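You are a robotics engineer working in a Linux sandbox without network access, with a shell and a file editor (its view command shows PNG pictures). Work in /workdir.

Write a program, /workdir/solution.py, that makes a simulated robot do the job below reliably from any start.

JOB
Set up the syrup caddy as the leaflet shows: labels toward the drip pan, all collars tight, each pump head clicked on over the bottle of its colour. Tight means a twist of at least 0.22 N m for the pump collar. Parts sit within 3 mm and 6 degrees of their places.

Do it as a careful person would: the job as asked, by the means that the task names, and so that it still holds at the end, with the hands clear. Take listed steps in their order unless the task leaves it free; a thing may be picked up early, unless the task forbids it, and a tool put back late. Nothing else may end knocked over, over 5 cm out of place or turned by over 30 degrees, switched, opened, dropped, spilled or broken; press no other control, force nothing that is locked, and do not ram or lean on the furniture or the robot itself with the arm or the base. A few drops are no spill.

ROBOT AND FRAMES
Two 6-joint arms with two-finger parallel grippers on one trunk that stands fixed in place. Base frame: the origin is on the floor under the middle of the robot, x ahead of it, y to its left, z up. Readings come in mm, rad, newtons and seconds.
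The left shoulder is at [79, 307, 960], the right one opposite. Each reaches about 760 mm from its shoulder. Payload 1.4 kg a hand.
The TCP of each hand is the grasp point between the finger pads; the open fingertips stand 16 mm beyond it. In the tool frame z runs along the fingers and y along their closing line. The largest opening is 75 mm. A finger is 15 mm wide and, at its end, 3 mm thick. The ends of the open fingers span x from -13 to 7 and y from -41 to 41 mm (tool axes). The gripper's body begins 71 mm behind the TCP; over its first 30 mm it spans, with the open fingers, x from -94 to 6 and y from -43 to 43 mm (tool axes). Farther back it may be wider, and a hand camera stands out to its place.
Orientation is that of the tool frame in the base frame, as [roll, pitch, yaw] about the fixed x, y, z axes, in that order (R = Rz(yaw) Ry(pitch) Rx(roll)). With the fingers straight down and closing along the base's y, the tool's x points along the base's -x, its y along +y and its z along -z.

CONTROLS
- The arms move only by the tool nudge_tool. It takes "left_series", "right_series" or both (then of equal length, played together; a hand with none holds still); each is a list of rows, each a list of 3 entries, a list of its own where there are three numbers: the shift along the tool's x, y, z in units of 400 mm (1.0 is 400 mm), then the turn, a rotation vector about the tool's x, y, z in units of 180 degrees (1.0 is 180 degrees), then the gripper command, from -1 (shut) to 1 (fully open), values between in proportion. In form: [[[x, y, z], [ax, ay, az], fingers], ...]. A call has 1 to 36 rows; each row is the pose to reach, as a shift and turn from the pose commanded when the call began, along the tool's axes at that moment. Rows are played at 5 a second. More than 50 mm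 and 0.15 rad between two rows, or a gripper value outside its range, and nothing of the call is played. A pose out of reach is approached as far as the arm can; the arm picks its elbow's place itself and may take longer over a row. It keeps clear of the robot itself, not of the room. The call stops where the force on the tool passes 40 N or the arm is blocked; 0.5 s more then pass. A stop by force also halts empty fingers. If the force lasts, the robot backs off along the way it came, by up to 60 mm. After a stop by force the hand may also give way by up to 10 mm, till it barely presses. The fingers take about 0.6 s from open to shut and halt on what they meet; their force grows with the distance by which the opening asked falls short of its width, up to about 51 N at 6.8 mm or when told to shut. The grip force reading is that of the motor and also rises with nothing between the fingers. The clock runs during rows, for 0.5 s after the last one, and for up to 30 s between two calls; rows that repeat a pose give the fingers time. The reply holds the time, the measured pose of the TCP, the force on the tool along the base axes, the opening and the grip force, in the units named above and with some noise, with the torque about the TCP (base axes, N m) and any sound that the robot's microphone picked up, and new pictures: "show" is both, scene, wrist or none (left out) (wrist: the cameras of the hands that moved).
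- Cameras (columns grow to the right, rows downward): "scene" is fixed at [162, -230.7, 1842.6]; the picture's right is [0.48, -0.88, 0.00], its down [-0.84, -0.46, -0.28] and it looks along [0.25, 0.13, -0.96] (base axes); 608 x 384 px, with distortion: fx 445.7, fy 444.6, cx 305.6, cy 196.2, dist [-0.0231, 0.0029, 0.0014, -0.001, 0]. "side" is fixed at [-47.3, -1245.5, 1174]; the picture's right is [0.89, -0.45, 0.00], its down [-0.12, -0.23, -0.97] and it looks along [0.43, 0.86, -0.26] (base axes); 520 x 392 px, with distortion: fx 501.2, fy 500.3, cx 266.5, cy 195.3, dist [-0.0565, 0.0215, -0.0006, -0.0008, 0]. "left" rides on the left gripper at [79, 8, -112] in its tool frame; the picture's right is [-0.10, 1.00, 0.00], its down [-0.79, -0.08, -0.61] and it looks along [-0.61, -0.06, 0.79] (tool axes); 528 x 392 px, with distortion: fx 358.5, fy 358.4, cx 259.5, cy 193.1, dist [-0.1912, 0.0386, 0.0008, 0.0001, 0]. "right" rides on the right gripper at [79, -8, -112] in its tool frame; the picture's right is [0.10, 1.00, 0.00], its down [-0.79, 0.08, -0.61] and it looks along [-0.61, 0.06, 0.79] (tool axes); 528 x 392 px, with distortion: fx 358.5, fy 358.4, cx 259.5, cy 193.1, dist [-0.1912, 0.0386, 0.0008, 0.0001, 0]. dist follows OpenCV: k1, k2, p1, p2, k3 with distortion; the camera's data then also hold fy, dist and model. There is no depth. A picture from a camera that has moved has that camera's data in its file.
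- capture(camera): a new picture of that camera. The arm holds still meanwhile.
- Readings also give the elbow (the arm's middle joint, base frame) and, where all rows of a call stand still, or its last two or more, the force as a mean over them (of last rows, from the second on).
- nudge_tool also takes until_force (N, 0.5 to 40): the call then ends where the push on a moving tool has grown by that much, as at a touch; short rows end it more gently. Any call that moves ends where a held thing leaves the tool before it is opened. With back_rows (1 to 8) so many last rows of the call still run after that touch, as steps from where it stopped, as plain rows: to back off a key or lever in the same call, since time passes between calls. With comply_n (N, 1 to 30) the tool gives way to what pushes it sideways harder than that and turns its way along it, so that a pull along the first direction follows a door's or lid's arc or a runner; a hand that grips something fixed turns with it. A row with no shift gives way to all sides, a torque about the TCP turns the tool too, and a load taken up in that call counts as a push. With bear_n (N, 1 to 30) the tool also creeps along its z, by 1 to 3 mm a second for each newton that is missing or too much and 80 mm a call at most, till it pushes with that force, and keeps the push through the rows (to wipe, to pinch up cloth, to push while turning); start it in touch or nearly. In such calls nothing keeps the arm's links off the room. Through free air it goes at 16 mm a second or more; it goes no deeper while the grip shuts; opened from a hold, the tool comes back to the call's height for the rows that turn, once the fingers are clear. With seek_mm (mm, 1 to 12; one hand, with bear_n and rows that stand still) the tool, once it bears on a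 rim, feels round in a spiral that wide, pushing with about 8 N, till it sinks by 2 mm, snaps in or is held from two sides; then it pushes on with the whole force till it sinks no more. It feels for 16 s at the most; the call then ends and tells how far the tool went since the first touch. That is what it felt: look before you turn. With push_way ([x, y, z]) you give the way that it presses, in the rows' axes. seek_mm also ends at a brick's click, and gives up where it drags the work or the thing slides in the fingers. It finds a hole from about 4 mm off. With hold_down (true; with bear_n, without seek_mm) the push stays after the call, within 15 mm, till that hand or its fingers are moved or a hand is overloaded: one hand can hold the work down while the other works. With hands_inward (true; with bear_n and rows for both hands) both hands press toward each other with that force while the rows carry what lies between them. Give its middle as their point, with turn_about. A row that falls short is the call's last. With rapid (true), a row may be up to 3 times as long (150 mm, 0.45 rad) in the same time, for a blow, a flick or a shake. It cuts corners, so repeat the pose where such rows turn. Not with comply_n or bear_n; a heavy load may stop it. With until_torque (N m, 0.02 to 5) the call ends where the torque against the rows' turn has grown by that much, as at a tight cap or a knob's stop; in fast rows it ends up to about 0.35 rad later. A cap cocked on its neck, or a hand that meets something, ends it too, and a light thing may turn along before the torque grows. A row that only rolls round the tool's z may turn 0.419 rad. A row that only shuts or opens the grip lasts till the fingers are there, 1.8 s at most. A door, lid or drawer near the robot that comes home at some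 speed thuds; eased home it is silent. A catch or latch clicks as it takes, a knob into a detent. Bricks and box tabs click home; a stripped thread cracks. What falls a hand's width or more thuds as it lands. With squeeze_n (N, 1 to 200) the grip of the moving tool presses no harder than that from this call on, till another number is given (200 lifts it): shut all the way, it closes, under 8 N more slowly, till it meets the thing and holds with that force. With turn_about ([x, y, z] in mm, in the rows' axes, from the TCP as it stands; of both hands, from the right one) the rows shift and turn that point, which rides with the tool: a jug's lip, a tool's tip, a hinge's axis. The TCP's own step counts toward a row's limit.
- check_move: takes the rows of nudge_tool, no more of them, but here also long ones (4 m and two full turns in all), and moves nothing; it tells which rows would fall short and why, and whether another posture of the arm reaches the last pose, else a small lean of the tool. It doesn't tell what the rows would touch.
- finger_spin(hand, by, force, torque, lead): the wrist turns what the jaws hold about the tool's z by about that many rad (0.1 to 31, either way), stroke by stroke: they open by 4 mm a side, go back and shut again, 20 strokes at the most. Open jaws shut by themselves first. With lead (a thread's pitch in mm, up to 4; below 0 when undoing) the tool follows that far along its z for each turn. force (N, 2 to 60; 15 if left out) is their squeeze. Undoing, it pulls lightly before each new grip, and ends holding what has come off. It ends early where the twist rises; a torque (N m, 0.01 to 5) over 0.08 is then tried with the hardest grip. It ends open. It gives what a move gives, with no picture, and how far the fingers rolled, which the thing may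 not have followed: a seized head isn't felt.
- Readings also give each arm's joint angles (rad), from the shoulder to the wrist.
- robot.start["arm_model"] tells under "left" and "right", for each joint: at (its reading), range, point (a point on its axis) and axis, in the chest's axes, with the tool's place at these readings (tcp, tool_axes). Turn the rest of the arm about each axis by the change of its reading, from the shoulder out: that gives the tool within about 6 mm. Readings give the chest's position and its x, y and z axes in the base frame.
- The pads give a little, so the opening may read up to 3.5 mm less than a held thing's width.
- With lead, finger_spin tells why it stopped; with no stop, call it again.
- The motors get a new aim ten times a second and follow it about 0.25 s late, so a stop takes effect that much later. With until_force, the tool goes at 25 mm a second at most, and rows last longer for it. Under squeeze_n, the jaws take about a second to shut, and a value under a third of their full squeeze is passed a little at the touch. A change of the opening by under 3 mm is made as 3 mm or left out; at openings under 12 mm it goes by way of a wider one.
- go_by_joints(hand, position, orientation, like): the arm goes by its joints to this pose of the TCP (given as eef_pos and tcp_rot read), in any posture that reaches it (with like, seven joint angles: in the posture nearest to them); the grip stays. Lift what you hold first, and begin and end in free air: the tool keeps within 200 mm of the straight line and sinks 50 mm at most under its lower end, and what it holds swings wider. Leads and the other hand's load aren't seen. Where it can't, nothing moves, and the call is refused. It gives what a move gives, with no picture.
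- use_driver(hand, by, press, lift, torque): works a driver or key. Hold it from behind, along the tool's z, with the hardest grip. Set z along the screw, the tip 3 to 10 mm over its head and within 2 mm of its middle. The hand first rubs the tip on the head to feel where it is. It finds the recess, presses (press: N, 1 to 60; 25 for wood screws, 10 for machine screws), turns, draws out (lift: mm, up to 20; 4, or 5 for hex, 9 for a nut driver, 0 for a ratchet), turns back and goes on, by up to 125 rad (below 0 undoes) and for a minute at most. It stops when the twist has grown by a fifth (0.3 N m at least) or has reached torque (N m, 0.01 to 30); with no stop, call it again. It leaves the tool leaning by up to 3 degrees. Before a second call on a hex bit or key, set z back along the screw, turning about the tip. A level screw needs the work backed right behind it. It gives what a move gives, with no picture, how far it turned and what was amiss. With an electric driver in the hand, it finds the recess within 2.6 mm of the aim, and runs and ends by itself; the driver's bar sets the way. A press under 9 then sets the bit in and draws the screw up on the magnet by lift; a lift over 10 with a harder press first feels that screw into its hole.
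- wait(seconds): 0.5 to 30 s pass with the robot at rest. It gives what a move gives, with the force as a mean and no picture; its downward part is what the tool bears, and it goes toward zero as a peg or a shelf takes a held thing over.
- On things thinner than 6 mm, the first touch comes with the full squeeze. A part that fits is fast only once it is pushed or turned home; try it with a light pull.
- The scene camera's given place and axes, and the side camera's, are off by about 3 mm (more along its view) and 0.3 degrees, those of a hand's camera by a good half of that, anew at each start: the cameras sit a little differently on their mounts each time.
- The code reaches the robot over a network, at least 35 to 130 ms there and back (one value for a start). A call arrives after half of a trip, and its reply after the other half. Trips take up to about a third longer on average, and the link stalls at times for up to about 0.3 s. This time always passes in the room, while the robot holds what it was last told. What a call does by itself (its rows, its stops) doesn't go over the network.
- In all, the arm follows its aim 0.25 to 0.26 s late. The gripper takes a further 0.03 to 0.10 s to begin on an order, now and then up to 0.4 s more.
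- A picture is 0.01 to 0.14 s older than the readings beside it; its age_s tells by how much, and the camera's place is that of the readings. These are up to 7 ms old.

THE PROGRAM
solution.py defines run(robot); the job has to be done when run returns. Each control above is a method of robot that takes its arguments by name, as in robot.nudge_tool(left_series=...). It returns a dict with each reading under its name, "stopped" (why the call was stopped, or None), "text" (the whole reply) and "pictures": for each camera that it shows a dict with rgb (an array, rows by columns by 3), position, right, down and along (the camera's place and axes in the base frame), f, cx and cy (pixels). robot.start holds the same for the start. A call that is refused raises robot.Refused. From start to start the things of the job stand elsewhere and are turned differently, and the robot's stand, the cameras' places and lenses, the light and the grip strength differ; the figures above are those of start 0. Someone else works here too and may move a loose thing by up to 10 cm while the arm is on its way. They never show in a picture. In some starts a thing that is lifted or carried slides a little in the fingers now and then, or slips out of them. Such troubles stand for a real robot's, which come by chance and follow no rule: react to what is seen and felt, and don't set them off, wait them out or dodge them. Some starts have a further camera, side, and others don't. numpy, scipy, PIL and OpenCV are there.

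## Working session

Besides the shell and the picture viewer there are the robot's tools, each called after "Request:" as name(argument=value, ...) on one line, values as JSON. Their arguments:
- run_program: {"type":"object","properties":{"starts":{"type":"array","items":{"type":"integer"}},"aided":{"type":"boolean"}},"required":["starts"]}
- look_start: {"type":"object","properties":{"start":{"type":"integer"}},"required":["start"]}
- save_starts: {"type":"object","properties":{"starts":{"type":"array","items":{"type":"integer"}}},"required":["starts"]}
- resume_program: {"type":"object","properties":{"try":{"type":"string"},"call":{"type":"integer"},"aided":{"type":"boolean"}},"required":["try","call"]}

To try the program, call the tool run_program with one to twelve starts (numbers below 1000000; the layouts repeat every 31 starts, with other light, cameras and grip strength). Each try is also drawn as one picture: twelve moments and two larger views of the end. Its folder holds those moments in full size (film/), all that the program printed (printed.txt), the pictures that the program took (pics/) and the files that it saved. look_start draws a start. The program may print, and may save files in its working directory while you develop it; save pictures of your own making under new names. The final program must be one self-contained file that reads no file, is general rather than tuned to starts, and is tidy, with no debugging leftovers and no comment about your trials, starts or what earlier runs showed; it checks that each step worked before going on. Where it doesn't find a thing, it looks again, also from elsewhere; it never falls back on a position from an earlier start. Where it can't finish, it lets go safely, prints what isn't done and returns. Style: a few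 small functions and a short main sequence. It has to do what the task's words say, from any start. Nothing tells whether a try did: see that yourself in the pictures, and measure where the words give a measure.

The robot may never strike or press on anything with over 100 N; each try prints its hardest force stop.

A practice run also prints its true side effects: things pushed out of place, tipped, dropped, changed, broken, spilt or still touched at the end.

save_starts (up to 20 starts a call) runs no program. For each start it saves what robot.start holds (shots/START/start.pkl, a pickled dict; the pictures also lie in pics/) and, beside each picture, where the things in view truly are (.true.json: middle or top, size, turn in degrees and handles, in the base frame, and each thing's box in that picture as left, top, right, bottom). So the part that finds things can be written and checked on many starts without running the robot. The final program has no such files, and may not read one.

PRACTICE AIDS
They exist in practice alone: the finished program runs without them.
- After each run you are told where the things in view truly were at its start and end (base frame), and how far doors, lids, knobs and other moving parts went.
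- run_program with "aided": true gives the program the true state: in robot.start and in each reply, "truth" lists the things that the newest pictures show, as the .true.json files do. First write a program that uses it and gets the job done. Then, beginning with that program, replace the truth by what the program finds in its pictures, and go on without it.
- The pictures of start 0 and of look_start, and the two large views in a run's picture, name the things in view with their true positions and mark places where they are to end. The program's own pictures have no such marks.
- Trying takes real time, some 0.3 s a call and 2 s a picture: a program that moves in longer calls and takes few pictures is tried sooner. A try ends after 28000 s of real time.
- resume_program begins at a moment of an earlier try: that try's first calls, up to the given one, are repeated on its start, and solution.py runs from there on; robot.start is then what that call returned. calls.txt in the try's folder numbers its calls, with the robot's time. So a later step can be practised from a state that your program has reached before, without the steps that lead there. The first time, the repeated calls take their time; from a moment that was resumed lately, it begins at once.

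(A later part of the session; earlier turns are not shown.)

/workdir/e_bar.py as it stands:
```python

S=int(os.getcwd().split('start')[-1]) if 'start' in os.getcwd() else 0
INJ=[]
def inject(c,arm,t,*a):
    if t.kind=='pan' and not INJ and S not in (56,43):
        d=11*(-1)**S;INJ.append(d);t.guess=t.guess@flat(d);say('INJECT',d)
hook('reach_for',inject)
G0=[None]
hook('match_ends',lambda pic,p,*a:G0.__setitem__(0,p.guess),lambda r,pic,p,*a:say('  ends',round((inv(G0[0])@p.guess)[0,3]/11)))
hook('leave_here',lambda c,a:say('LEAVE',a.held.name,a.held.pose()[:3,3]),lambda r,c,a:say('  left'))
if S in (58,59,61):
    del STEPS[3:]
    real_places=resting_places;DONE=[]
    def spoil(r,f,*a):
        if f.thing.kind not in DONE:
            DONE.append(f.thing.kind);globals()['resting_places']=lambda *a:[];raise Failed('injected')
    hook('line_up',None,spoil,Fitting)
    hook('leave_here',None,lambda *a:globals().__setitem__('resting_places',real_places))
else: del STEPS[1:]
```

Request:
run_program(starts=[43,44,51,56,54,59])

```text
start 43: the program ran to its end; ended at 177 s after 82 calls; force stops 0; side effects: none; picture: runs/051_start43/film.png
truly, at the start (base frame, mm): syrup caddy middle [546.0, -84.0, 761.0], turned -85.0 degrees; yellow syrup bottle middle [560.0, 290.0, 803.0], turned 76.0 degrees; syrup pump middle [468.0, -314.0, 819.0], turned -85.0 degrees; red syrup bottle middle [391.0, 278.0, 803.0], turned -165.0 degrees; syrup pump middle [528.0, -309.0, 819.0], turned -85.0 degrees; blue syrup bottle middle [523.0, 101.0, 803.0], turned -125.0 degrees; syrup pump middle [587.0, -304.0, 819.0], turned -85.0 degrees; steel drip pan middle [349.0, -183.0, 749.0], turned 109.0 degrees; pump collar middle [454.0, 180.0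, 748.0], turned -120.0 degrees; yellow pump head middle [329.0, 159.0, 752.0], turned -174.0 degrees; pump collar middle [310.0, 79.0, 748.0], turned 17.0 degrees; red pump head middle [403.0, -30.0, 752.0], turned -112.0 degrees; pump collar middle [412.0, 51.0, 748.0], turned 169.0 degrees; blue pump head middle [469.0, 338.0, 752.0], turned -56.0 degrees; pump rack middle [528.0, -309.0, 796.0], turned 5.0 degrees
truly, at the end (base frame, mm): syrup caddy middle [546.0, -84.0, 761.0], turned -85.0 degrees; yellow syrup bottle middle [560.0, 290.0, 803.0], turned 76.0 degrees; syrup pump middle [468.0, -314.0, 819.0], turned -85.0 degrees; red syrup bottle middle [391.0, 278.0, 803.0], turned -165.0 degrees; syrup pump middle [528.0, -309.0, 819.0], turned -85.0 degrees; blue syrup bottle middle [523.0, 101.0, 803.0], turned -125.0 degrees; syrup pump middle [587.0, -304.0, 819.0], turned -85.0 degrees; steel drip pan middle [440.0, -104.0, 760.0], turned 93.0 degrees; pump collar middle [454.0, 180.0, 748.0], turned -120.0 degrees; yellow pump head middle [329.0, 159.0, 752.0], turned -174.0 degrees; pump collar middle [310.0, 79.0, 748.0], turned 17.0 degrees; red pump head middle [397.0, -30.0, 752.0], turned -115.0 degrees; pump collar middle [412.0, 51.0, 748.0], turned 169.0 degrees; blue pump head middle [469.0, 338.0, 752.0], turned -56.0 degrees; white welcome box right lid wing middle [394.0, 512.0, 741.0], turned to 0.0 degrees (shut 90.0, open 0.0); white welcome box right back ear middle [385.0, 626.0, 741.0], turned to 0.0 degrees (shut 90.0, open 0.0)
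truly, parts that move: white welcome box right lid wing turns from 90 (shut) to 0 (open) degrees: 0 at the start, 0 to 0 on the way, 0 at the end; white welcome box right back ear turns from 90 (shut) to 0 (open) degrees: 0 at the start, 0 to 0 on the way, 0 at the end; white welcome box lid flap turns from 90 (shut) to 0 (open) degrees: 0 at the start, 0 to 0 on the way, 0 at the end
drop 1
Trouble in the step 'round 1': the pan does not show where it was
Trouble in the step 'round 1': the pan does not show where it was
Trouble in the step 'round 1': the pan does not show where it was
Trouble in the step 'round 1': the pan does not show where it was
Trouble in the step 'round 1': the pan does not show where it was
round 1 FAILED

start 44: the program ran to its end; ended at 175 s after 96 calls; force stops 0; side effects: none; picture: runs/051_start44/film.png
truly, at the start (base frame, mm): syrup caddy middle [539.0, -152.0, 761.0], turned 74.0 degrees; yellow syrup bottle middle [350.0, 144.0, 803.0], turned -148.0 degrees; syrup pump middle [464.0, -359.0, 819.0], turned -92.0 degrees; red syrup bottle middle [569.0, 255.0, 803.0], turned -85.0 degrees; syrup pump middle [524.0, -361.0, 819.0], turned -92.0 degrees; blue syrup bottle middle [542.0, 41.0, 803.0], turned 135.0 degrees; syrup pump middle [584.0, -364.0, 819.0], turned -92.0 degrees; steel drip pan middle [345.0, -266.0, 749.0], turned -97.0 degrees; pump collar middle [331.0, 234.0, 748.0], turned 53.0 degrees; yellow pump head middle [321.0, -74.0, 752.0], turned 129.0 degrees; pump collar middle [364.0, 346.0, 748.0], turned -148.0 degrees; red pump head middle [604.0, 159.0, 752.0], turned -121.0 degrees; pump collar middle [478.0, 177.0, 748.0], turned 92.0 degrees; blue pump head middle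 [488.0, 258.0, 752.0], turned -40.0 degrees; white welcome box right lid wing middle [394.0, 462.0, 741.0], turned to 0.0 degrees (shut 90.0, open 0.0); white welcome box right back ear middle [385.0, 576.0, 741.0], turned to 0.0 degrees (shut 90.0, open 0.0)
truly, at the end (base frame, mm): syrup caddy middle [519.0, -148.0, 761.0], turned 75.0 degrees; yellow syrup bottle middle [350.0, 144.0, 803.0], turned -148.0 degrees; syrup pump middle [464.0, -359.0, 819.0], turned -92.0 degrees; red syrup bottle middle [569.0, 255.0, 803.0], turned -85.0 degrees; syrup pump middle [524.0, -361.0, 819.0], turned -92.0 degrees; blue syrup bottle middle [542.0, 41.0, 803.0], turned 135.0 degrees; syrup pump middle [584.0, -364.0, 819.0], turned -92.0 degrees; steel drip pan middle [556.0, -158.0, 761.0], turned -105.0 degrees; pump collar middle [331.0, 234.0, 748.0], turned 53.0 degrees; yellow pump head middle [321.0, -74.0, 752.0], turned 129.0 degrees; pump collar middle [364.0, 346.0, 748.0], turned -148.0 degrees; red pump head middle [604.0, 159.0, 752.0], turned -121.0 degrees; pump collar middle [478.0, 177.0, 748.0], turned 92.0 degrees; blue pump head middle [488.0, 258.0, 752.0], turned -40.0 degrees; white welcome box right lid wing middle [394.0, 462.0, 741.0], turned to 0.0 degrees (shut 90.0, open 0.0); white welcome box right back ear middle [385.0, 576.0, 741.0], turned to 0.0 degrees (shut 90.0, open 0.0)
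truly, parts that move: white welcome box right lid wing turns from 90 (shut) to 0 (open) degrees: 0 at the start, 0 to 0 on the way, 0 at the end; white welcome box right back ear turns from 90 (shut) to 0 (open) degrees: 0 at the start, 0 to 0 on the way, 0 at the end; white welcome box lid flap turns from 90 (shut) to 0 (open) degrees: 0 at the start, 0 to 0 on the way, 0 at the end
drop 1
drop 2
Trouble in the step 'round 2': the pan does not lie in its recess
round 2 seated

start 51: the program ran to its end; ended at 110 s after 59 calls; force stops 0; side effects: none; picture: runs/051_start51/film.png
truly, at the start (base frame, mm): syrup caddy middle [623.0, -13.0, 761.0], turned -92.0 degrees; yellow syrup bottle middle [478.0, 100.0, 803.0], turned 117.0 degrees; syrup pump middle [446.0, -252.0, 819.0], turned -97.0 degrees; red syrup bottle middle [545.0, 271.0, 803.0], turned 75.0 degrees; syrup pump middle [506.0, -260.0, 819.0], turned -97.0 degrees; blue syrup bottle middle [626.0, 217.0, 803.0], turned 16.0 degrees; syrup pump middle [565.0, -267.0, 819.0], turned -97.0 degrees; steel drip pan middle [424.0, -63.0, 749.0], turned -95.0 degrees; pump collar middle [374.0, 374.0, 748.0], turned -65.0 degrees; yellow pump head middle [656.0, 347.0, 752.0], turned 148.0 degrees; pump collar middle [365.0, 118.0, 748.0], turned -166.0 degrees; red pump head middle [477.0, 187.0, 752.0], turned 55.0 degrees; pump collar middle [399.0, 228.0, 748.0], turned 68.0 degrees; blue pump head middle [503.0, 353.0, 752.0], turned -111.0 degrees; white welcome box right lid wing middle [445.0, 562.0, 741.0], turned to 0.0 degrees (shut 90.0, open 0.0); pump rack middle [506.0, -260.0, 796.0], turned -7.0 degrees
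truly, at the end (base frame, mm): syrup caddy middle [565.0, -65.0, 761.0], turned -91.0 degrees; yellow syrup bottle middle [478.0, 100.0, 803.0], turned 117.0 degrees; syrup pump middle [446.0, -252.0, 819.0], turned -97.0 degrees; red syrup bottle middle [545.0, 271.0, 803.0], turned 75.0 degrees; syrup pump middle [506.0, -260.0, 819.0], turned -97.0 degrees; blue syrup bottle middle [626.0, 217.0, 803.0], turned 16.0 degrees; syrup pump middle [565.0, -267.0, 819.0], turned -97.0 degrees; steel drip pan middle [529.0, -64.0, 761.0], turned -91.0 degrees; pump collar middle [374.0, 374.0, 748.0], turned -65.0 degrees; yellow pump head middle [656.0, 347.0, 752.0], turned 148.0 degrees; pump collar middle [365.0, 118.0, 748.0], turned -166.0 degrees; red pump head middle [477.0, 187.0, 752.0], turned 55.0 degrees; pump collar middle [399.0, 228.0, 748.0], turned 68.0 degrees; blue pump head middle [503.0, 353.0, 752.0], turned -111.0 degrees; white welcome box right lid wing middle [445.0, 562.0, 741.0], turned to 0.0 degrees (shut 90.0, open 0.0); white welcome box right back ear middle [435.0, 676.0, 741.0], turned to 0.0 degrees (shut 90.0, open 0.0)
truly, parts that move: white welcome box right lid wing turns from 90 (shut) to 0 (open) degrees: 0 at the start, 0 to 0 on the way, 0 at the end; white welcome box right back ear turns from 90 (shut) to 0 (open) degrees: 0 at the start, 0 to 0 on the way, 0 at the end; white welcome box lid flap turns from 90 (shut) to 0 (open) degrees: 0 at the start, 0 to 0 on the way, 0 at the end
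drop 1
round 1 seated

start 56: the program ran to its end; ended at 248 s after 144 calls; force stops 1, the hardest at 40 N; side effects: none; picture: runs/051_start56/film.png
truly, at the start (base frame, mm): syrup caddy middle [609.0, -210.0, 761.0], turned -91.0 degrees; yellow syrup bottle middle [573.0, -29.0, 803.0], turned -119.0 degrees; syrup pump middle [407.0, -426.0, 819.0], turned -81.0 degrees; red syrup bottle middle [620.0, 136.0, 803.0], turned 26.0 degrees; syrup pump middle [466.0, -417.0, 819.0], turned -81.0 degrees; blue syrup bottle middle [652.0, 250.0, 803.0], turned 178.0 degrees; syrup pump middle [525.0, -407.0, 819.0], turned -81.0 degrees; steel drip pan middle [435.0, -231.0, 749.0], turned 132.0 degrees; pump collar middle [478.0, 36.0, 748.0], turned 164.0 degrees; yellow pump head middle [381.0, 184.0, 752.0], turned 126.0 degrees; pump collar middle [459.0, 116.0, 748.0], turned 110.0 degrees; red pump head middle [401.0, -30.0, 752.0], turned 72.0 degrees; pump collar middle [537.0, 142.0, 748.0], turned 88.0 degrees; blue pump head middle [401.0, 42.0, 752.0], turned -160.0 degrees; white welcome box right lid wing middle [444.0, 412.0, 741.0], turned to 0.0 degrees (shut 90.0, open 0.0); pump rack middle [466.0, -417.0, 796.0], turned 9.0 degrees
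truly, at the end (base frame, mm): syrup caddy middle [585.0, -212.0, 761.0], turned -93.0 degrees; yellow syrup bottle middle [573.0, -29.0, 803.0], turned -119.0 degrees; syrup pump middle [407.0, -426.0, 819.0], turned -81.0 degrees; red syrup bottle middle [620.0, 136.0, 803.0], turned 26.0 degrees; syrup pump middle [466.0, -417.0, 819.0], turned -81.0 degrees; blue syrup bottle middle [652.0, 250.0, 803.0], turned 178.0 degrees; syrup pump middle [525.0, -407.0, 819.0], turned -81.0 degrees; steel drip pan middle [547.0, -212.0, 761.0], turned -93.0 degrees; pump collar middle [478.0, 36.0, 748.0], turned 164.0 degrees; yellow pump head middle [381.0, 184.0, 752.0], turned 126.0 degrees; pump collar middle [459.0, 116.0, 748.0], turned 110.0 degrees; red pump head middle [401.0, -30.0, 752.0], turned 72.0 degrees; pump collar middle [537.0, 142.0, 748.0], turned 88.0 degrees; blue pump head middle [401.0, 42.0, 752.0], turned -160.0 degrees; pump rack middle [466.0, -417.0, 796.0], turned 9.0 degrees; white welcome box right back ear middle [435.0, 526.0, 741.0], turned to 0.0 degrees (shut 90.0, open 0.0)
truly, parts that move: white welcome box right lid wing turns from 90 (shut) to 0 (open) degrees: 0 at the start, 0 to 0 on the way, 0 at the end; white welcome box right back ear turns from 90 (shut) to 0 (open) degrees: 0 at the start, 0 to 0 on the way, 0 at the end; white welcome box lid flap turns from 90 (shut) to 0 (open) degrees: 0 at the start, 0 to 0 on the way, 0 at the end
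drop 1
drop 2
drop 3
Trouble in the step 'round 3': stopped in row 4 (right hand): the force on the tool passed its limit at 40 N (the readings are from after the stop); the commanded pose is now the measured one
round 3 seated

start 54: the program ran to its end; ended at 202 s after 99 calls; force stops 0; side effects: none; picture: runs/051_start54/film.png
truly, at the start (base frame, mm): syrup caddy middle [549.0, -180.0, 761.0], turned -102.0 degrees; yellow syrup bottle middle [504.0, 22.0, 803.0], turned -57.0 degrees; syrup pump middle [372.0, -421.0, 819.0], turned -74.0 degrees; red syrup bottle middle [561.0, 189.0, 803.0], turned -50.0 degrees; syrup pump middle [430.0, -404.0, 819.0], turned -74.0 degrees; blue syrup bottle middle [454.0, 207.0, 803.0], turned -8.0 degrees; syrup pump middle [488.0, -388.0, 819.0], turned -74.0 degrees; steel drip pan middle [398.0, -183.0, 749.0], turned -92.0 degrees; pump collar middle [311.0, 64.0, 748.0], turned 121.0 degrees; yellow pump head middle [371.0, 301.0, 752.0], turned -168.0 degrees; pump collar middle [328.0, -16.0, 748.0], turned -52.0 degrees; red pump head middle [424.0, 54.0, 752.0], turned -44.0 degrees; pump collar middle [328.0, -123.0, 748.0], turned -38.0 degrees; blue pump head middle [343.0, 203.0, 752.0], turned -82.0 degrees; pump rack middle [430.0, -404.0, 796.0], turned 16.0 degrees; white welcome box lid flap middle [495.0, 309.0, 741.0], turned to 0.0 degrees (shut 90.0, open 0.0)
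truly, at the end (base frame, mm): syrup caddy middle [549.0, -180.0, 761.0], turned -102.0 degrees; yellow syrup bottle middle [504.0, 22.0, 803.0], turned -57.0 degrees; syrup pump middle [372.0, -421.0, 819.0], turned -74.0 degrees; red syrup bottle middle [561.0, 189.0, 803.0], turned -50.0 degrees; syrup pump middle [430.0, -404.0, 819.0], turned -74.0 degrees; blue syrup bottle middle [454.0, 207.0, 803.0], turned -8.0 degrees; syrup pump middle [488.0, -388.0, 819.0], turned -74.0 degrees; steel drip pan middle [441.0, -178.0, 760.0], turned -99.0 degrees; pump collar middle [311.0, 64.0, 748.0], turned 121.0 degrees; yellow pump head middle [371.0, 301.0, 752.0], turned -168.0 degrees; pump collar middle [328.0, -16.0, 748.0], turned -52.0 degrees; red pump head middle [424.0, 54.0, 752.0], turned -44.0 degrees; pump collar middle [328.0, -123.0, 748.0], turned -38.0 degrees; blue pump head middle [343.0, 203.0, 752.0], turned -82.0 degrees; white welcome box right back ear middle [385.0, 526.0, 741.0], turned to 0.0 degrees (shut 90.0, open 0.0); pump rack middle [430.0, -404.0, 796.0], turned 16.0 degrees
truly, parts that move: white welcome box lid flap turns from 90 (shut) to 0 (open) degrees: 0 at the start, 0 to 0 on the way, 0 at the end; white welcome box right back ear turns from 90 (shut) to 0 (open) degrees: 0 at the start, 0 to 0 on the way, 0 at the end; white welcome box right lid wing turns from 90 (shut) to 0 (open) degrees: 0 at the start, 0 to 0 on the way, 0 at the end
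drop 1
Trouble in the step 'round 1': the pan does not show where it was
Trouble in the step 'round 1': the pan does not show where it was
Trouble in the step 'round 1': the pan does not show where it was
Trouble in the step 'round 1': the pan does not show where it was
Trouble in the step 'round 1': the pan does not show where it was
round 1 FAILED

start 59: the program ran to its end; ended at 158 s after 81 calls; force stops 0; side effects: none; picture: runs/051_start59/film.png
truly, at the start (base frame, mm): syrup caddy middle [452.0, -165.0, 761.0], turned -101.0 degrees; yellow syrup bottle middle [260.0, 124.0, 803.0], turned 38.0 degrees; syrup pump middle [330.0, -351.0, 819.0], turned -94.0 degrees; red syrup bottle middle [485.0, 303.0, 803.0], turned 131.0 degrees; syrup pump middle [390.0, -356.0, 819.0], turned -94.0 degrees; blue syrup bottle middle [493.0, 60.0, 803.0], turned -4.0 degrees; syrup pump middle [449.0, -360.0, 819.0], turned -94.0 degrees; steel drip pan middle [294.0, -121.0, 749.0], turned 92.0 degrees; pump collar middle [221.0, 222.0, 748.0], turned 0.0 degrees; yellow pump head middle [388.0, 135.0, 752.0], turned -104.0 degrees; pump collar middle [377.0, 37.0, 748.0], turned 34.0 degrees; red pump head middle [216.0, -49.0, 752.0], turned 165.0 degrees; pump collar middle [498.0, 129.0, 748.0], turned 16.0 degrees; blue pump head middle [294.0, 277.0, 752.0], turned -84.0 degrees; pump rack middle [390.0, -356.0, 796.0], turned -4.0 degrees; white welcome box lid flap middle [395.0, 359.0, 741.0], turned to 0.0 degrees (shut 90.0, open 0.0)
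truly, at the end (base frame, mm): syrup caddy middle [452.0, -165.0, 761.0], turned -101.0 degrees; yellow syrup bottle middle [260.0, 124.0, 803.0], turned 38.0 degrees; syrup pump middle [330.0, -351.0, 819.0], turned -94.0 degrees; red syrup bottle middle [485.0, 303.0, 803.0], turned 131.0 degrees; syrup pump middle [390.0, -356.0, 819.0], turned -94.0 degrees; blue syrup bottle middle [493.0, 60.0, 803.0], turned -4.0 degrees; syrup pump middle [449.0, -360.0, 819.0], turned -94.0 degrees; steel drip pan middle [416.0, -158.0, 761.0], turned 80.0 degrees; pump collar middle [221.0, 222.0, 748.0], turned 0.0 degrees; yellow pump head middle [388.0, 135.0, 752.0], turned -104.0 degrees; pump collar middle [377.0, 37.0, 748.0], turned 34.0 degrees; red pump head middle [216.0, -49.0, 752.0], turned 165.0 degrees; pump collar middle [498.0, 129.0, 748.0], turned 16.0 degrees; blue pump head middle [294.0, 277.0, 752.0], turned -84.0 degrees; white welcome box right lid wing middle [294.0, 462.0, 741.0], turned to 0.0 degrees (shut 90.0, open 0.0); white welcome box right back ear middle [285.0, 576.0, 741.0], turned to 0.0 degrees (shut 90.0, open 0.0)
truly, parts that move: white welcome box lid flap turns from 90 (shut) to 0 (open) degrees: 0 at the start, 0 to 0 on the way, 0 at the end; white welcome box right lid wing turns from 90 (shut) to 0 (open) degrees: 0 at the start, 0 to 0 on the way, 0 at the end; white welcome box right back ear turns from 90 (shut) to 0 (open) degrees: 0 at the start, 0 to 0 on the way, 0 at the end
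drop 1
drop 2
round 2 seated
```

```bash
cd /workdir && grep -n -E "FALL|SHOVE|shoved|viewed|XX|==|aslant|   f |!!|lined|look" runs/051_start56/say.txt | cut -c1-230 | sed -n '/round 3/,$p' | head -50; for s in 43 54; do grep -n -E "FALL|find pan|viewed|aslant" runs/051_start$s/say.txt | cut -c1-200 | head -8; done
```

```text
90:[101 179s] == round 3 real 167 cpu 28
92:[108 190s]   look pan q=0.57 | caddy 0.85
93:[110 192s]   look pan q=0.58 | caddy 0.85
94:[110 192s]   aslant pan q=0.70 est tilt 11.89
95:[110 192s]   viewed [ -0.3 -42.5  15.5 -11.8   0.4   1.4] 0.70 caddy
96:[110 192s] SHOVE [ -0.3 -42.5  15.5 -11.8   0.4   1.4] to [  0. -40.  12.  -0.  -0.  -0.]
97:[113 198s]   look pan q=0.75 | caddy 0.85
98:[115 200s]   look pan q=0.75 | caddy 0.84
100:[118 205s] !! nudge_tool ('stopped in row 4 (right hand): the force on the tool passed its limit at 40 N (the readings are from after the stop); the commanded pose is now the measured one', [])
101:[119 206s] XX stopped in row 4 (right hand): the force on the tool passed its limit at 40 N (the readings are from after the stop); the commanded pose is now the measured one
102:[122 209s]   look pan q=0.59 | caddy 0.79
103:[122 209s]   aslant pan q=0.59 est tilt 9.15
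104:[122 209s]   viewed [ -0.6 -41.8  14.   -9.1   0.9   0.5] 0.59 caddy
105:[122 209s] SHOVE [ -0.6 -41.8  14.   -9.1   0.9   0.5] to [  0. -40.  12.   0.  -0.  -0.]
106:[125 215s]   look pan q=0.59 | caddy 0.76
107:[127 217s]   look pan q=0.45 | caddy 0.78
109:[131 223s]    f [ 4.1 -0.5 -5.8]  tip[ 565.4 -217.6  771.9] lag[ -3.8  -5.1 -13.9] F[-2.0, 0.1, 3.0] M[0.0, 0.08, 0.1] w59.8
110:[132 225s]    f [-0.2 -4.5 -4. ]  tip[ 557.8 -234.4  772.1] lag[-27.6 -16.7 -14.8] F[1.3, 1.4, 2.2] M[0.11, -0.09, -0.01] w60.1
111:[133 229s]    f [ 0.2  4.5 -4. ]  tip[ 555.  -196.1  772.6] lag[-18.1  16.1 -20.2] F[-2.3, -2.6, 4.4] M[-0.19, -0.06, 0.0] w60.1
112:[134 232s]    f [-3.7 -2.6 -4. ]  tip[ 539.9 -216.2  770.8] lag[-37.  -23.2 -24. ] F[5.0, 2.9, 5.2] M[0.15, 0.01, -0.01] w60.1
113:[140 239s]   look pan q=0.62 | caddy 0.82
114:[140 239s]   aslant pan q=0.62 est tilt 2.86
115:[140 239s]   viewed [  0.9 -40.2  10.6  -2.8   0.6   0.5] 0.62 caddy
116:[140 239s]   shoved to [  0.9 -40.2  10.6  -2.8   0.6   0.5] caddy
117:[142 242s]   look pan q=0.64 | caddy 0.81
118:[142 242s]   aslant pan q=0.64 est tilt 2.87
119:[142 242s]   viewed [  0.8 -40.1  10.5  -2.8   0.6   0.6] 0.64 caddy
120:[142 242s] == retire real 226 cpu 40
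41:[21 47s] FALL at 16 of 23 [ 465.1 -108.2  806.6] rel caddy [ 16.1 -80.   66.6]
47:[33 69s]   find pan None [(0.37, 653, -21), (0.17, 421, -111)] was None None
49:[35 73s]   find pan None [(0.2, 459, -92), (0.2, 459, -93)] was None None
51:[37 76s]   find pan None [(0.65, 443, -137)] was None None
53:[39 80s]   find pan None [(0.2, 466, -143)] was None None
55:[41 82s]   find pan None [(0.71, 433, -103), (0.58, 444, -136)] was None None
57:[43 85s]   aslant pan q=0.35 est tilt 0.00
59:[46 94s]   find pan None [(0.38, 652, -24), (0.14, 424, -111)] was None None
41:[22 49s] FALL at 10 of 17 [ 469.2 -179.   808. ] rel caddy [ 19.  -79.8  67.9]
46:[34 69s]   find pan None [(0.44, 639, -100), (0.44, 639, -104)] was None None
48:[36 74s]   find pan None [(0.27, 454, -168), (0.23, 455, -161)] was None None
50:[38 77s]   find pan None [(0.24, 445, -233)] was None None
52:[40 80s]   find pan None [(0.08, 429, -232)] was None None
54:[42 84s]   find pan None [(1.0, 440, -175), (0.93, 437, -196)] was None None
56:[44 87s]   aslant pan q=0.26 est tilt 0.02
58:[47 96s]   find pan None [(0.49, 640, -135), (0.44, 639, -100)] was None None
```

```bash
cd /workdir && cat src/20_shapes.py | sed -n 95,150p; cat src/40_find.py
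```

```text
        real[real] = ~self.hides(points[real], eye)
        return points[real], E[real, 3:6]


class Toppled(Shape):
    def __init__(self, upright, tip, spin):
        """A shape spun about its axis and tipped over; rest is the pose that the upright shape then has."""
        T = pose(rot([0, tip, 0])) @ flat(yaw=spin)
        self.rest = T = shifted(T, -np.r_[carry(T, upright.middle)[:2], carry(T, np.vstack(upright.hulls))[:, 2].min()])
        self.edges, self.hulls = moved(T, upright.edges), [carry(T, hull) for hull in upright.hulls]
        self.upright, self.middle, self.radius = upright, carry(T, upright.middle), upright.radius

    def distance(self, points):
        return self.upright.distance(carry(inv(self.rest), points))


def bottle_shape(half, corner):
    return Shape([box(0, 0, 1.2, 106.3, half, half, corner, corner), rod(106.3, 109.5, 15), rod(118, 126.1, 13)],
                 [ring(0, 0, 126.1, 8.2, 8.2, 8.2), line((0, 0, 110), (0, 0, 118), 12.3)], [rod(109, 119, 12.3)])


POCKETS = {"yellow": (-78, 28, 12), "red": (0, 28, 12), "blue": (78, 28, 12)}
RECESS, BAR_PITCH = (0, -38, 12), 11
SHAPES = {
    "caddy": Shape([box(0, 28, 19, 42, 120, 37), box(0, 0, 0, 19, 120, 65)],
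                   [ring(x, y, 42, 24, 24) for x, y, _ in POCKETS.values()]
                   + [ring(0, -38, 19, 101.5, 20.6), panel(-9.2, 55, 26.9, 40.2)],
                   [box(0, 28, 0, 42, 120, 37)], lambda x, y, z: (z > 4) & ((y < -8.9) | (abs(z - 19) > 0.1))),
    "pan": Shape([box(0, 0, 0, 18, 100.2, 20, 6)],
                 [line((x + d, -16, 17.7), (x + d, 16, 17.7)) for x in range(-88, 89, BAR_PITCH) for d in (-1.6, 1.6)],
                 keep=lambda x, y, z: z > 1),
    "bottle": bottle_shape(22.6, 3.5),
    "squeezed bottle": bottle_shape(22.0, 3.9),
    "rack": Shape([box(0, 0, 92, 112, 95, 20), box(0, 0, 0, 8, 95, 35)] + [box(x, 0, 8, 92, 5, 20) for x in (-90, 90)],
                  keep=lambda x, y, z: (z > 2) & ((abs(x) < 94.9) | (abs(z - 92) > 0.1))),
    "pump": Shape([rod(0, 70, 2.6), rod(72, 100, 7.5), rod(100, 102.5, 12.1), rod(102.5, 122.3, 7), rod(122.3, 134, 4)],
                  keep=lambda x, y, z: (z < 67) | (z > 71)),
    "collar": Shape([rod(0, 15.5, 17.55)], [ring(0, 0, 15.5, 7.5, 7.5, 7.5), ring(0, 0, 0, 14, 14, 14)]),
    "head": Shape([rod(0, 15, 11.4), rod(17, 25, 13.4, 1.7)],
                  [line((0, -15, 20), (0, -35, 19.5), 3.5), line((0, -37.3, 18), (0, -40.3, 12.5), 3.5),
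                   ring(0, 0, 0, 4.3, 4.3, 4.3)],
                  [rod(14, 18, 11.4), box(0, -25, 16.7, 22.9, 3.1, 14, 3.1, 3.1), box(0, -39, 12, 20, 2, 2, 2)],
                  lambda x, y, z: (y < -14) | (z < 14) | (z > 18.8)),
}
TOPPLED = {"lying bottle": ("bottle", 90, 0), "lying pump": ("pump", 84, 0),
           "collar on edge": ("collar", 90, 0), "upturned collar": ("collar", 180, 0),
           "head on its left": ("head", 83, 14), "head on its right": ("head", 83, 166),
           "upturned head": ("head", 180, 0)}
SHAPES |= {form: Toppled(SHAPES[kind], tip * DEG, spin * DEG) for form, (kind, tip, spin) in TOPPLED.items()}
FORMS = {kind: [kind] + [form for form in TOPPLED if TOPPLED[form][0] == kind] for kind in SHAPES}


# ---------------------------------------------------------------- finding parts by colour and silhouette

def band(v, low, high, soft):
    return np.clip(np.minimum(v - low, high - v) / soft + 0.5, 0, 1)


def ratios(picture):
    """For each pixel the logarithms of red over green, of blue over green, and of green."""
    r, g, b = np.log(blur(picture.data["rgb"].astype(np.float32), 0.6) + 8).transpose(2, 0, 1)
    return np.dstack([r - g, b - g, g])


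def balance(picture, things):
    """Takes the bare table, where enough of it shows, as the camera's white card."""
    grid = np.array([[x, y, TABLE] for x in range(345, 590, 8) for y in range(-320, 130, 8)], float)
    back = inv(picture.camera.pose())
    grid = grid[picture.shows(back, grid, around(picture, None, things))]
    if len(grid) > 120:
        v = picture.read(ratios(picture), picture.pixels(carry(back, grid)))
        picture.camera.table = np.median(v[v[:, 2] >= np.median(v[:, 2])], 0)


def paints(picture):
    """For each colour or material, how much each pixel looks like it."""
    red, blue, light = (ratios(picture) - picture.camera.table).astype(np.float32).transpose(2, 0, 1)
    hue, deep = np.arctan2(blue, red) / DEG, np.hypot(red, blue)
    grey = band(deep, -1, 0.26, 0.1) * np.maximum(band(blue - red, 0.075, 9, 0.06), band(light, -9, -0.75, 0.3))
    return {"red": band(hue, -12, 38, 10) * band(deep, 0.17, 9, 0.15),
            "blue": band(hue, 108, 160, 10) * band(deep, 0.25, 9, 0.12),
            "yellow": band(hue, -88, -46, 10) * band(deep, 0.27, 9, 0.25),
            "caddy": band(hue, -45, 20, 10) * band(deep, 0.1, 0.6, 0.08) * band(light, -9, -0.2, 0.2),
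            "rack": band(hue, -72, -38, 10) * band(deep, 0.16, 0.55, 0.1),
            "collar": grey * band(light, -9, -0.1, 0.3),
            "pan": grey * band(blur(light, 2), -9, 0.1, 0.2),
            "pump": grey * band(light, -0.6, 9, 0.3),
            "table": band(deep, -1, 0.1, 0.08) * band(light, -0.85, 9, 0.3)}


YAWS = {"caddy": range(0, 180, 6), "rack": range(0, 180, 6), "pan": range(0, 180, 6), "bottle": range(0, 90, 15),
        "lying bottle": range(0, 180, 8), "lying pump": range(0, 360, 6), "collar": (0,), "upturned collar": (0,)}


def on_table(T):
    return flat(*T[:2, 3], TABLE, yaw_of(T))


def disc(radius):
    return cv2.getStructuringElement(cv2.MORPH_ELLIPSE, (int(radius) * 2 + 1,) * 2)


def silhouette(size, polygons):
    mask = np.zeros(size, np.uint8)
    for points in polygons:
        cv2.fillConvexPoly(mask, cv2.convexHull(np.clip(points * 16, -1e5, 1e5).astype(np.int32)), 1, shift=4)
    return mask


def evidence(picture, group, others):
    """How much each pixel looks like a group of things and like their surroundings, where nothing else shows."""
    hulls = [carry(T, hull) for shape, T in others for hull in shape.hulls]
    polygons = [picture.pixels(hull) for hull in hulls if hull[:, 2].min() > 10]
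    free = picture.clear > cv2.dilate(silhouette(picture.clear.shape, polygons), np.ones((3, 3)))
    paint, table = np.max([picture.paints[t.colour or t.kind] for t in group], 0), picture.paints["table"]
    return np.where(free[..., None], np.dstack([paint, (1 - paint + table) / 2]), [0.3, 0.7]).astype(np.float32)


def match(picture, shown, shape, poses, half, cell):
    """Slides the shape's silhouettes at some poses over the table, by up to half (x, y); gives the best match."""
    eye, middle = picture.camera.pose()[:3, 3], carry(poses[0], shape.middle)
    pad = int((shape.radius + 1.5 * shape.middle[2] + 15) / cell)
    nx, ny = (int(h / cell) + pad for h in half)
    shifts = np.stack(np.meshgrid(np.arange(-nx, nx + 1), np.arange(-ny, ny + 1), [0]), -1)[:, :, 0] * cell
    plan = sample(shown, picture.pixels(carry(inv(picture.camera.pose()), middle + shifts)))
    plan[..., 0] = cv2.morphologyEx(plan[..., 0], cv2.MORPH_CLOSE, disc(8 / cell))
    scores = []
    for T in poses:
        rays = [carry(T, hull) - eye for hull in shape.hulls]
        shadows = [eye + ray * (middle[2] - eye[2]) / np.minimum(ray[:, 2:], -1) - middle for ray in rays]
        polygons = [shadow[:, :2] / cell + pad for shadow in shadows]
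        body = silhouette((2 * pad + 1,) * 2, polygons)
        halo = cv2.dilate(body, disc(9 / cell)) - body
        if shape in (SHAPES["bottle"], SHAPES["lying bottle"]):
            body &= 1 - silhouette(body.shape, polygons[1:])
        scores.append(sum(cv2.matchTemplate(plan[..., k].copy(), (m / max(m.sum(), 1)).astype(np.float32), cv2.TM_CCORR)
                          for k, m in enumerate((body, halo))) - 1)
    k, i, j = np.unravel_index(np.argmax(scores), np.shape(scores))
    return scores[k][i, j], shifted(poses[k], shifts[pad + i, pad + j])


def shows_neck(picture, T):
    """How much the neck's place of a bottle that lies at the pose T looks like white plastic."""
    neck = np.array([[x, y, 22.6] for x in (50, 54, 58) for y in (-7, 0, 7)])
    return picture.paint("pump", inv(picture.camera.pose()) @ T, neck).mean()


def find(picture, form, group, others, low, high):
    """Likely places (score up to 2, form, pose) of a thing and its load on the table between two corners."""
    shown, shape, back = evidence(picture, group, others), SHAPES[form], inv(picture.camera.pose())

    def turned(place):
        return [flat(*place, TABLE, yaw * DEG) for yaw in YAWS.get(form, range(0, 360, 15))]

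    tile = min(20 * (picture.camera.pose()[2, 3] - TABLE) / shape.middle[2], 200)
    xs, ys = (np.linspace(a, b, int((b - a) / tile) * 2 + 3) for a, b in zip(low, high))
    half, rough, found = (xs[1] - xs[0], ys[1] - ys[0]), [], []
    for x in xs[1::2]:
        for y in ys[1::2]:
            corners = np.array([[x + i * half[0], y + j * half[1], TABLE] for i in (-1, 0, 1) for j in (-1, 0, 1)])
            if picture.shows(back, corners + UP * shape.middle[2], ()).any():
                rough.append(match(picture, shown, shape, turned((x, y)), half, 4))
    for score, T in sorted(rough, key=lambda v: -v[0])[:4]:
        score, T = match(picture, shown, shape, turned(T[:2, 3]), (15, 15), 3 if shape.radius > 100 else 1.5)
        for T in (T, T @ quarter(2))[:1 + (form in ("caddy", "lying bottle", "collar on edge"))]:
            fitted = fit(picture, shape, back @ T, np.diag(spread(2.5, 0.2, 0.002, 0.07) ** 2), others)
            if fitted and score > 0.25:
                T = T @ twist(fitted.twist)
                no_neck = (1 - shows_neck(picture, T)) / 3 if form == "lying bottle" else 0
                found.append((score + fitted.agreement - no_neck, form, on_table(T)))
    return found


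def front_edge(picture):
    """Where the table begins."""
    grid = np.array([[[x, y, TABLE] for y in range(-250, 251, 10)] for x in range(390, 150, -2)], float)
    bare = picture.paint("table", inv(picture.camera.pose()), grid).mean(1)
    return grid[np.argmax(bare < bare.min() + 0.25), 0, 0] - 8


PAN_ENDS = [np.array([[s * x, y, 18.0] for s in (-1, 1) for x in xs for y in range(-14, 15, 4)])
            for xs in ((97, 94, 91), (104, 107, 110))]


def settled(T, obstacles):
    """The pose in which the pan comes to rest on what lies under its pose T on the table."""
    grid = np.array([[[x, y, z] for z in range(45)] for x in range(-100, 101, 5) for y in range(-20, 21, 5)], float)
    solid = np.any([shape.distance(carry(inv(P) @ T, grid)) < 0 for shape, P in obstacles], 0)
    tops = (solid * grid[..., 2]).max(1)
    a, b, height = linprog([0, 0, 1], -grid[:, 1], -tops, bounds=(None, None)).x
    return T @ pose(rot([np.arctan(b), -np.arctan(a), 0]), UP * height)


def fit_aslant(picture, pan, things):
    """Measures the pan again if it looks clearly better in another of the ways in which it could rest there."""
    T, back, others = pan.pose(), inv(picture.camera.pose()), around(picture, pan, things)
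    obstacles, doubt = [(t.shape, t.pose()) for t in things if t is not pan], spread(5, 3, 0.06, 0.04)
    starts = [T] + [settled(on_table(T) @ flat(x, y), obstacles) for x in (-10, 0, 10) for y in range(-21, 22, 7)]
    fits = [(found.agreement, S @ twist(found.twist)) for S in starts
            if (found := fit(picture, pan.shape, back @ S, np.diag(doubt ** 2), others))]
    agreement, best = max(fits, key=lambda v: v[0], default=(0, T))
    if agreement > (pan.agreement or 0) + 0.06:
        pan.put(best, doubt / 2)
        pan.agreement = measure(picture, pan, things)


def match_ends(picture, pan, things, most):
    """Shifts the pan by up to so many of its like-looking bars, till its ends lie where a near picture shows them."""
    T, others = pan.relative(picture.camera)[0], around(picture, pan, things)

    def contrast(bars):
        P = T @ flat(bars * BAR_PITCH)
        within, beyond = ([picture.paint(name, P, ends) for name in ("pan", "table", "caddy")] for ends in PAN_ENDS)
        seen = np.all([picture.shows(P, ends, others) for ends in PAN_ENDS], 0)
        return np.mean(seen * ([0.5, -0.5, -0.5] @ np.subtract(within, beyond))) + 0.18 * (bars == 0)

    if norm(T[:3, 3]) < 350:
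        pan.guess = pan.guess @ flat(max(range(-most, most + 1), key=contrast) * BAR_PITCH)


# ---------------------------------------------------------------- the bottles' labels

LABEL, BESIDE_LABEL = (np.array([[x, -22.8, z] for x in range(-12, 13, 6) for z in heights], float)
                       for heights in ((50, 54, 78, 82), (36, 40, 94, 98)))
BLANK = -0.2


def facing(T):
    """How squarely a camera sees the front of a bottle that has the pose T in its frame."""
    return unit(carry(T, LABEL.mean(0))) @ T[:3, 1]


def read_faces(picture, bottle, things):
    """Adds up, for each face of a bottle, the evidence that it bears the label; starts afresh if all seem blank."""
    others = around(picture, bottle, things)
    for k in range(4):
        T = inv(picture.camera.pose()) @ bottle.pose() @ quarter(k)
        if facing(T) > 0.25:
            on, beside = (picture.paint(bottle.colour, T, points)[picture.shows(T, points, others)]
                          for points in (LABEL, BESIDE_LABEL))
            if len(on) > 8 and len(beside) > 3:
                label, blank = (beside.mean() - on.mean() - 0.3) / 0.7, (on.mean() - 0.8) / 0.2
                bottle.faces[k] += facing(T) * (max(label, 0) - max(blank, 0))
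    if bottle.faces.max() <= BLANK:
        bottle.faces = np.zeros(4)


def label_candidates(bottle):
    """The faces that may bear the label."""
    return [k for k in range(4) if bottle.faces[k] > max(bottle.faces.max() - 0.4, BLANK)]
```

```bash
cd /workdir && cat src/*.py dbg.py dbg_run.py e_bar.py > solution.py && python3 -m py_compile solution.py && cat f.sh mk.sh
```

```text
./both.sh fake.py "$1" "$2" | sed 's/ pu:r[23][05]//g; s/ co:[lr][123][05]//g; s/ he:r15//g; s/ he:l[123][05] v//g; s/ T[lr]1[05]\/\(1[6-9][0-9]\|2[0-9][0-9]\)//g; s/ bo:[lr][123][05]//g; s/ [ov]\b//g' | cut -c1-250
#!/bin/bash
# ./mk.sh eN.py : experiment build (no main);  ./mk.sh dbg : main + logging;  ./mk.sh : final build
if [ "$1" = dbg ]; then cat src/*.py dbg.py dbg_run.py > solution.py
elif [ -n "$1" ]; then cat src/[1-8]*.py dbg.py $1 > solution.py; else cat src/*.py > solution.py; fi
python3 -m py_compile solution.py && wc -l solution.py
```

Request:
run_program(starts=[58,61])

```text
start 58: the program ran to its end; ended at 150 s after 87 calls; force stops 0; side effects: none; picture: runs/052_start58/film.png
truly, at the start (base frame, mm): syrup caddy middle [481.0, -83.0, 761.0], turned -90.0 degrees; yellow syrup bottle middle [439.0, 270.0, 803.0], turned -4.0 degrees; syrup pump middle [397.0, -334.0, 819.0], turned -89.0 degrees; red syrup bottle middle [513.0, 249.0, 803.0], turned 100.0 degrees; syrup pump middle [457.0, -333.0, 819.0], turned -89.0 degrees; blue syrup bottle middle [597.0, 86.0, 803.0], turned 69.0 degrees; syrup pump middle [517.0, -332.0, 819.0], turned -89.0 degrees; steel drip pan middle [344.0, -56.0, 749.0], turned 68.0 degrees; pump collar middle [386.0, 362.0, 748.0], turned 20.0 degrees; yellow pump head middle [355.0, 114.0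, 752.0], turned -170.0 degrees; pump collar middle [520.0, 342.0, 748.0], turned -91.0 degrees; red pump head middle [420.0, 110.0, 752.0], turned -44.0 degrees; pump collar middle [527.0, 137.0, 748.0], turned 114.0 degrees; blue pump head middle [412.0, 194.0, 752.0], turned -65.0 degrees; pump rack middle [457.0, -333.0, 796.0], turned 1.0 degrees; white welcome box right lid wing middle [394.0, 512.0, 741.0], turned to 0.0 degrees (shut 90.0, open 0.0)
truly, at the end (base frame, mm): syrup caddy middle [430.0, -113.0, 761.0], turned -86.0 degrees; yellow syrup bottle middle [452.0, -34.0, 815.0], turned -87.0 degrees; syrup pump middle [397.0, -334.0, 819.0], turned -89.0 degrees; red syrup bottle middle [513.0, 249.0, 803.0], turned 100.0 degrees; syrup pump middle [457.0, -333.0, 819.0], turned -89.0 degrees; blue syrup bottle middle [597.0, 86.0, 803.0], turned 69.0 degrees; syrup pump middle [517.0, -332.0, 819.0], turned -89.0 degrees; steel drip pan middle [393.0, -119.0, 765.0], turned 94.0 degrees; pump collar middle [386.0, 362.0, 748.0], turned 20.0 degrees; yellow pump head middle [355.0, 114.0, 752.0], turned -170.0 degrees; pump collar middle [520.0, 342.0, 748.0], turned -91.0 degrees; red pump head middle [420.0, 110.0, 752.0], turned -44.0 degrees; pump collar middle [527.0, 137.0, 748.0], turned 114.0 degrees; blue pump head middle [412.0, 194.0, 752.0], turned -65.0 degrees; white welcome box right lid wing middle [394.0, 512.0, 741.0], turned to 0.0 degrees (shut 90.0, open 0.0); white welcome box right back ear middle [385.0, 626.0, 741.0], turned to 0.0 degrees (shut 90.0, open 0.0)
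truly, parts that move: white welcome box right lid wing turns from 90 (shut) to 0 (open) degrees: 0 at the start, 0 to 0 on the way, 0 at the end; white welcome box right back ear turns from 90 (shut) to 0 (open) degrees: 0 at the start, 0 to 0 on the way, 0 at the end; white welcome box lid flap turns from 90 (shut) to 0 (open) degrees: 0 at the start, 0 to 0 on the way, 0 at the end
Trouble in the step 'lay the drip pan in': the pan has moved
Trouble in the step 'lay the drip pan in': injected
Trouble in the step 'stand the yellow bottle in': injected

start 61: the program ran to its end; ended at 144 s after 92 calls; force stops 0; side effects: none; picture: runs/052_start61/film.png
truly, at the start (base frame, mm): syrup caddy middle [474.0, -371.0, 761.0], turned -78.0 degrees; yellow syrup bottle middle [520.0, -140.0, 803.0], turned 49.0 degrees; syrup pump middle [420.0, -550.0, 819.0], turned -90.0 degrees; red syrup bottle middle [561.0, 113.0, 803.0], turned 162.0 degrees; syrup pump middle [480.0, -550.0, 819.0], turned -90.0 degrees; blue syrup bottle middle [284.0, -240.0, 803.0], turned 30.0 degrees; syrup pump middle [540.0, -550.0, 819.0], turned -90.0 degrees; steel drip pan middle [318.0, -411.0, 749.0], turned -92.0 degrees; pump collar middle [271.0, -97.0, 748.0], turned -155.0 degrees; yellow pump head middle [408.0, -30.0, 752.0], turned 35.0 degrees; pump collar middle [252.0, 123.0, 748.0], turned 77.0 degrees; red pump head middle [531.0, -3.0, 752.0], turned -134.0 degrees; pump collar middle [390.0, 65.0, 748.0], turned 12.0 degrees; blue pump head middle [281.0, -8.0, 752.0], turned 60.0 degrees; white welcome box right back ear middle [335.0, 376.0, 741.0], turned to 0.0 degrees (shut 90.0, open 0.0); white welcome box right side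 middle [335.0, 492.0, 741.0], turned to 0.0 degrees (shut 90.0, open 0.0)
truly, at the end (base frame, mm): syrup caddy middle [452.0, -374.0, 761.0], turned -79.0 degrees; yellow syrup bottle middle [467.0, -293.0, 815.0], turned -79.0 degrees; syrup pump middle [420.0, -550.0, 819.0], turned -90.0 degrees; red syrup bottle middle [561.0, 113.0, 803.0], turned 162.0 degrees; syrup pump middle [480.0, -550.0, 819.0], turned -90.0 degrees; blue syrup bottle middle [284.0, -240.0, 803.0], turned 30.0 degrees; syrup pump middle [540.0, -550.0, 819.0], turned -90.0 degrees; steel drip pan middle [415.0, -380.0, 761.0], turned -80.0 degrees; pump collar middle [271.0, -97.0, 748.0], turned -155.0 degrees; yellow pump head middle [408.0, -30.0, 752.0], turned 35.0 degrees; pump collar middle [252.0, 123.0, 748.0], turned 77.0 degrees; red pump head middle [531.0, -3.0, 752.0], turned -134.0 degrees; pump collar middle [390.0, 65.0, 748.0], turned 12.0 degrees; blue pump head middle [281.0, -8.0, 752.0], turned 60.0 degrees; white welcome box right side middle [335.0, 492.0, 741.0], turned to 0.0 degrees (shut 90.0, open 0.0); white welcome box right front ear middle [335.0, 609.0, 741.0], turned to -0.0 degrees (shut 90.0, open 0.0)
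truly, parts that move: white welcome box right back ear turns from 90 (shut) to 0 (open) degrees: 0 at the start, 0 to 0 on the way, 0 at the end; white welcome box right side turns from 90 (shut) to 0 (open) degrees: 0 at the start, 0 to 0 on the way, 0 at the end; white welcome box right front ear turns from 90 (shut) to 0 (open) degrees: -0 at the start, -0 to -0 on the way, -0 at the end; white welcome box right lid wing turns from 90 (shut) to 0 (open) degrees: 0 at the start, 0 to 0 on the way, 0 at the end; white welcome box lid flap turns from 90 (shut) to 0 (open) degrees: 0 at the start, 0 to 0 on the way, 0 at the end
Trouble in the step 'lay the drip pan in': the pan has moved
Trouble in the step 'lay the drip pan in': injected
Trouble in the step 'stand the yellow bottle in': injected
```

```bash
cd /workdir && sed -n '/== lay/,$p' runs/052_start58/say.txt | cut -c1-220 | head -70; ls runs/052_start58/o | head -80
```

```text
[12 29s] == lay the drip pan in real 24 cpu 7
[12 29s] pick pan right tilt 15 cost 2.52 to [433. -88. 752.]
[12 29s] INJECT 11
[15 34s]   ends -1
[15 34s]   look pan q=0.82 | caddy 0.71
[15 34s] XX the pan has moved
[15 34s] pick pan right tilt 15 cost 2.52 to [433. -89. 752.]
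[17 36s]   ends 0
[17 36s]   look pan q=0.87 | caddy 0.70
[19 39s]   ends 0
[19 39s]   look pan q=0.83 | caddy 0.66
[20 42s]   reached miss [ 0.3 -0.   0.2]
[22 45s]   picked w 39.60
[25 50s]   look pan q=0.79 | caddy 0.79 rel [-1.4 -0.6 14.6 -7.2 -0.2 -0.4]
[29 56s] XX injected
[31 58s] LEAVE pan [434.  -90.2 769.4]
[35 64s]   left
[38 68s]   look pan q=0.84 | caddy 0.79
[40 70s]   look pan q=0.84 | caddy 0.82
[40 70s]   ends 0
[42 74s]   look pan q=0.84 | caddy 0.82
[42 74s]   ends 0
[42 74s] == slide the caddy within reach real 64 cpu 15
[42 74s] drag [-60. -40.]
[45 80s]   look caddy q=0.89 | caddy 0.89
[47 83s]   look caddy q=0.87 | caddy 0.87
[48 85s]   reached miss [0.1 0.4 0.1]
[50 88s]    f [-4.2 -2.8  5. ]  tip[479.3 -60.4 769.6] lag[-14.5 -18.5   1.5] F[6.2, 5.3, -5.7] M[-0.19, -0.23, 0.1] w30.1
[51 91s]    f [-4.8 -3.2  5. ]  tip[458.  -72.4 769.8] lag[-15.4 -26.6  -4.5] F[5.7, 6.2, -5.1] M[-0.23, -0.29, 0.3] w30.1
[52 93s]    f [-5.3 -3.5  5. ]  tip[442.3 -82.8 769.9] lag[-18.7 -34.   -7.7] F[6.3, 6.7, 1.0] M[-0.24, -0.21, 0.42] w30.1
[53 94s]    tw tip[444.1 -80.9 770.4] lag[-0.8 -0.2  0.8] F[0.4, 0.6, -0.4] M[0.03, -0.01, 0.1] w30.1
[54 95s]    tw tip[443.6 -80.3 770. ] lag[1.  1.  1.1] F[-0.1, -0.1, 0.3] M[0.0, 0.01, 0.04] w30.1
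[57 98s]   look caddy q=0.91 | caddy 0.91
[60 102s]   look caddy q=0.79 | caddy 0.79
[60 102s]   dragged, off [-8.5 -9.8] over 0.00
[60 102s] == stand the yellow bottle in real 89 cpu 17
[60 102s] front 0 [3.6 0.  0.  0. ] label yaw -4.26 yellow bottle q=0.59
[60 102s] pick yellow bottle left tilt 25 cost 1.23 to [442. -40. 752.]
[64 112s]   look yellow bottle q=0.75 | caddy None [ 3.6  0.   0.  -0.7]
[66 114s]   look yellow bottle q=0.63 | caddy None [ 3.6  0.   0.  -1.4]
[67 116s]   reached miss [0.5 0.6 0.1]
[69 120s]   picked w 44.30
[72 126s]   look yellow bottle q=0.71 | caddy 0.65 rel [ 0.1 -2.8 37.9  0.6  0.4 -0.3] [ 3.6  0.   0.  -2.1]
[76 132s] XX injected
[78 134s] LEAVE yellow bottle [441.4 -38.4 788. ]
[82 140s]   left
[85 144s]   look yellow bottle q=0.70 | caddy 0.69 [ 4.   0.   0.  -2.6]
[85 144s] front 0 [ 4.   0.   0.  -2.6] label yaw -86.45 yellow bottle q=0.70
[85 144s] == draw the hands clear real 129 cpu 19
[87 149s]      caddy q=0.69
[87 149s]      rack q=0.55
[87 149s]      pan q=0.81
[87 149s]      yellow bottle q=0.70 [ 4.   0.   0.  -2.6]
[87 149s]      red bottle q=- [0. 0. 0. 0.]
[87 149s]      blue bottle q=0.70 [ 0.   0.  -3.6 -3.8]
[87 149s]      yellow head q=-
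[87 149s]      red head q=-
[87 149s]      blue head q=-
[87 149s]      collar q=-
[87 149s]      collar q=-
[87 149s]      collar q=-
[87 149s]      pump q=0.45
[87 149s]      pump q=-
[87 149s]      pump q=-
0000.cell
0003.jpg
0003.pkl
0005.jpg
0005.pkl
0007.jpg
0007.pkl
0010.jpg
0010.pkl
0012.cell
0012.jpg
0012.pkl
0015.jpg
0015.pkl
0017.jpg
0017.pkl
0019.jpg
0019.pkl
0025.jpg
0025.pkl
0038.jpg
0038.pkl
0040.jpg
0040.pkl
0042.cell
0042.jpg
0042.pkl
0045.jpg
0045.pkl
0047.jpg
0047.pkl
0057.jpg
0057.pkl
0060.cell
0060.jpg
0060.pkl
0064.jpg
0064.pkl
0066.jpg
0066.pkl
0072.jpg
0072.pkl
0085.cell
0085.jpg
0085.pkl
```

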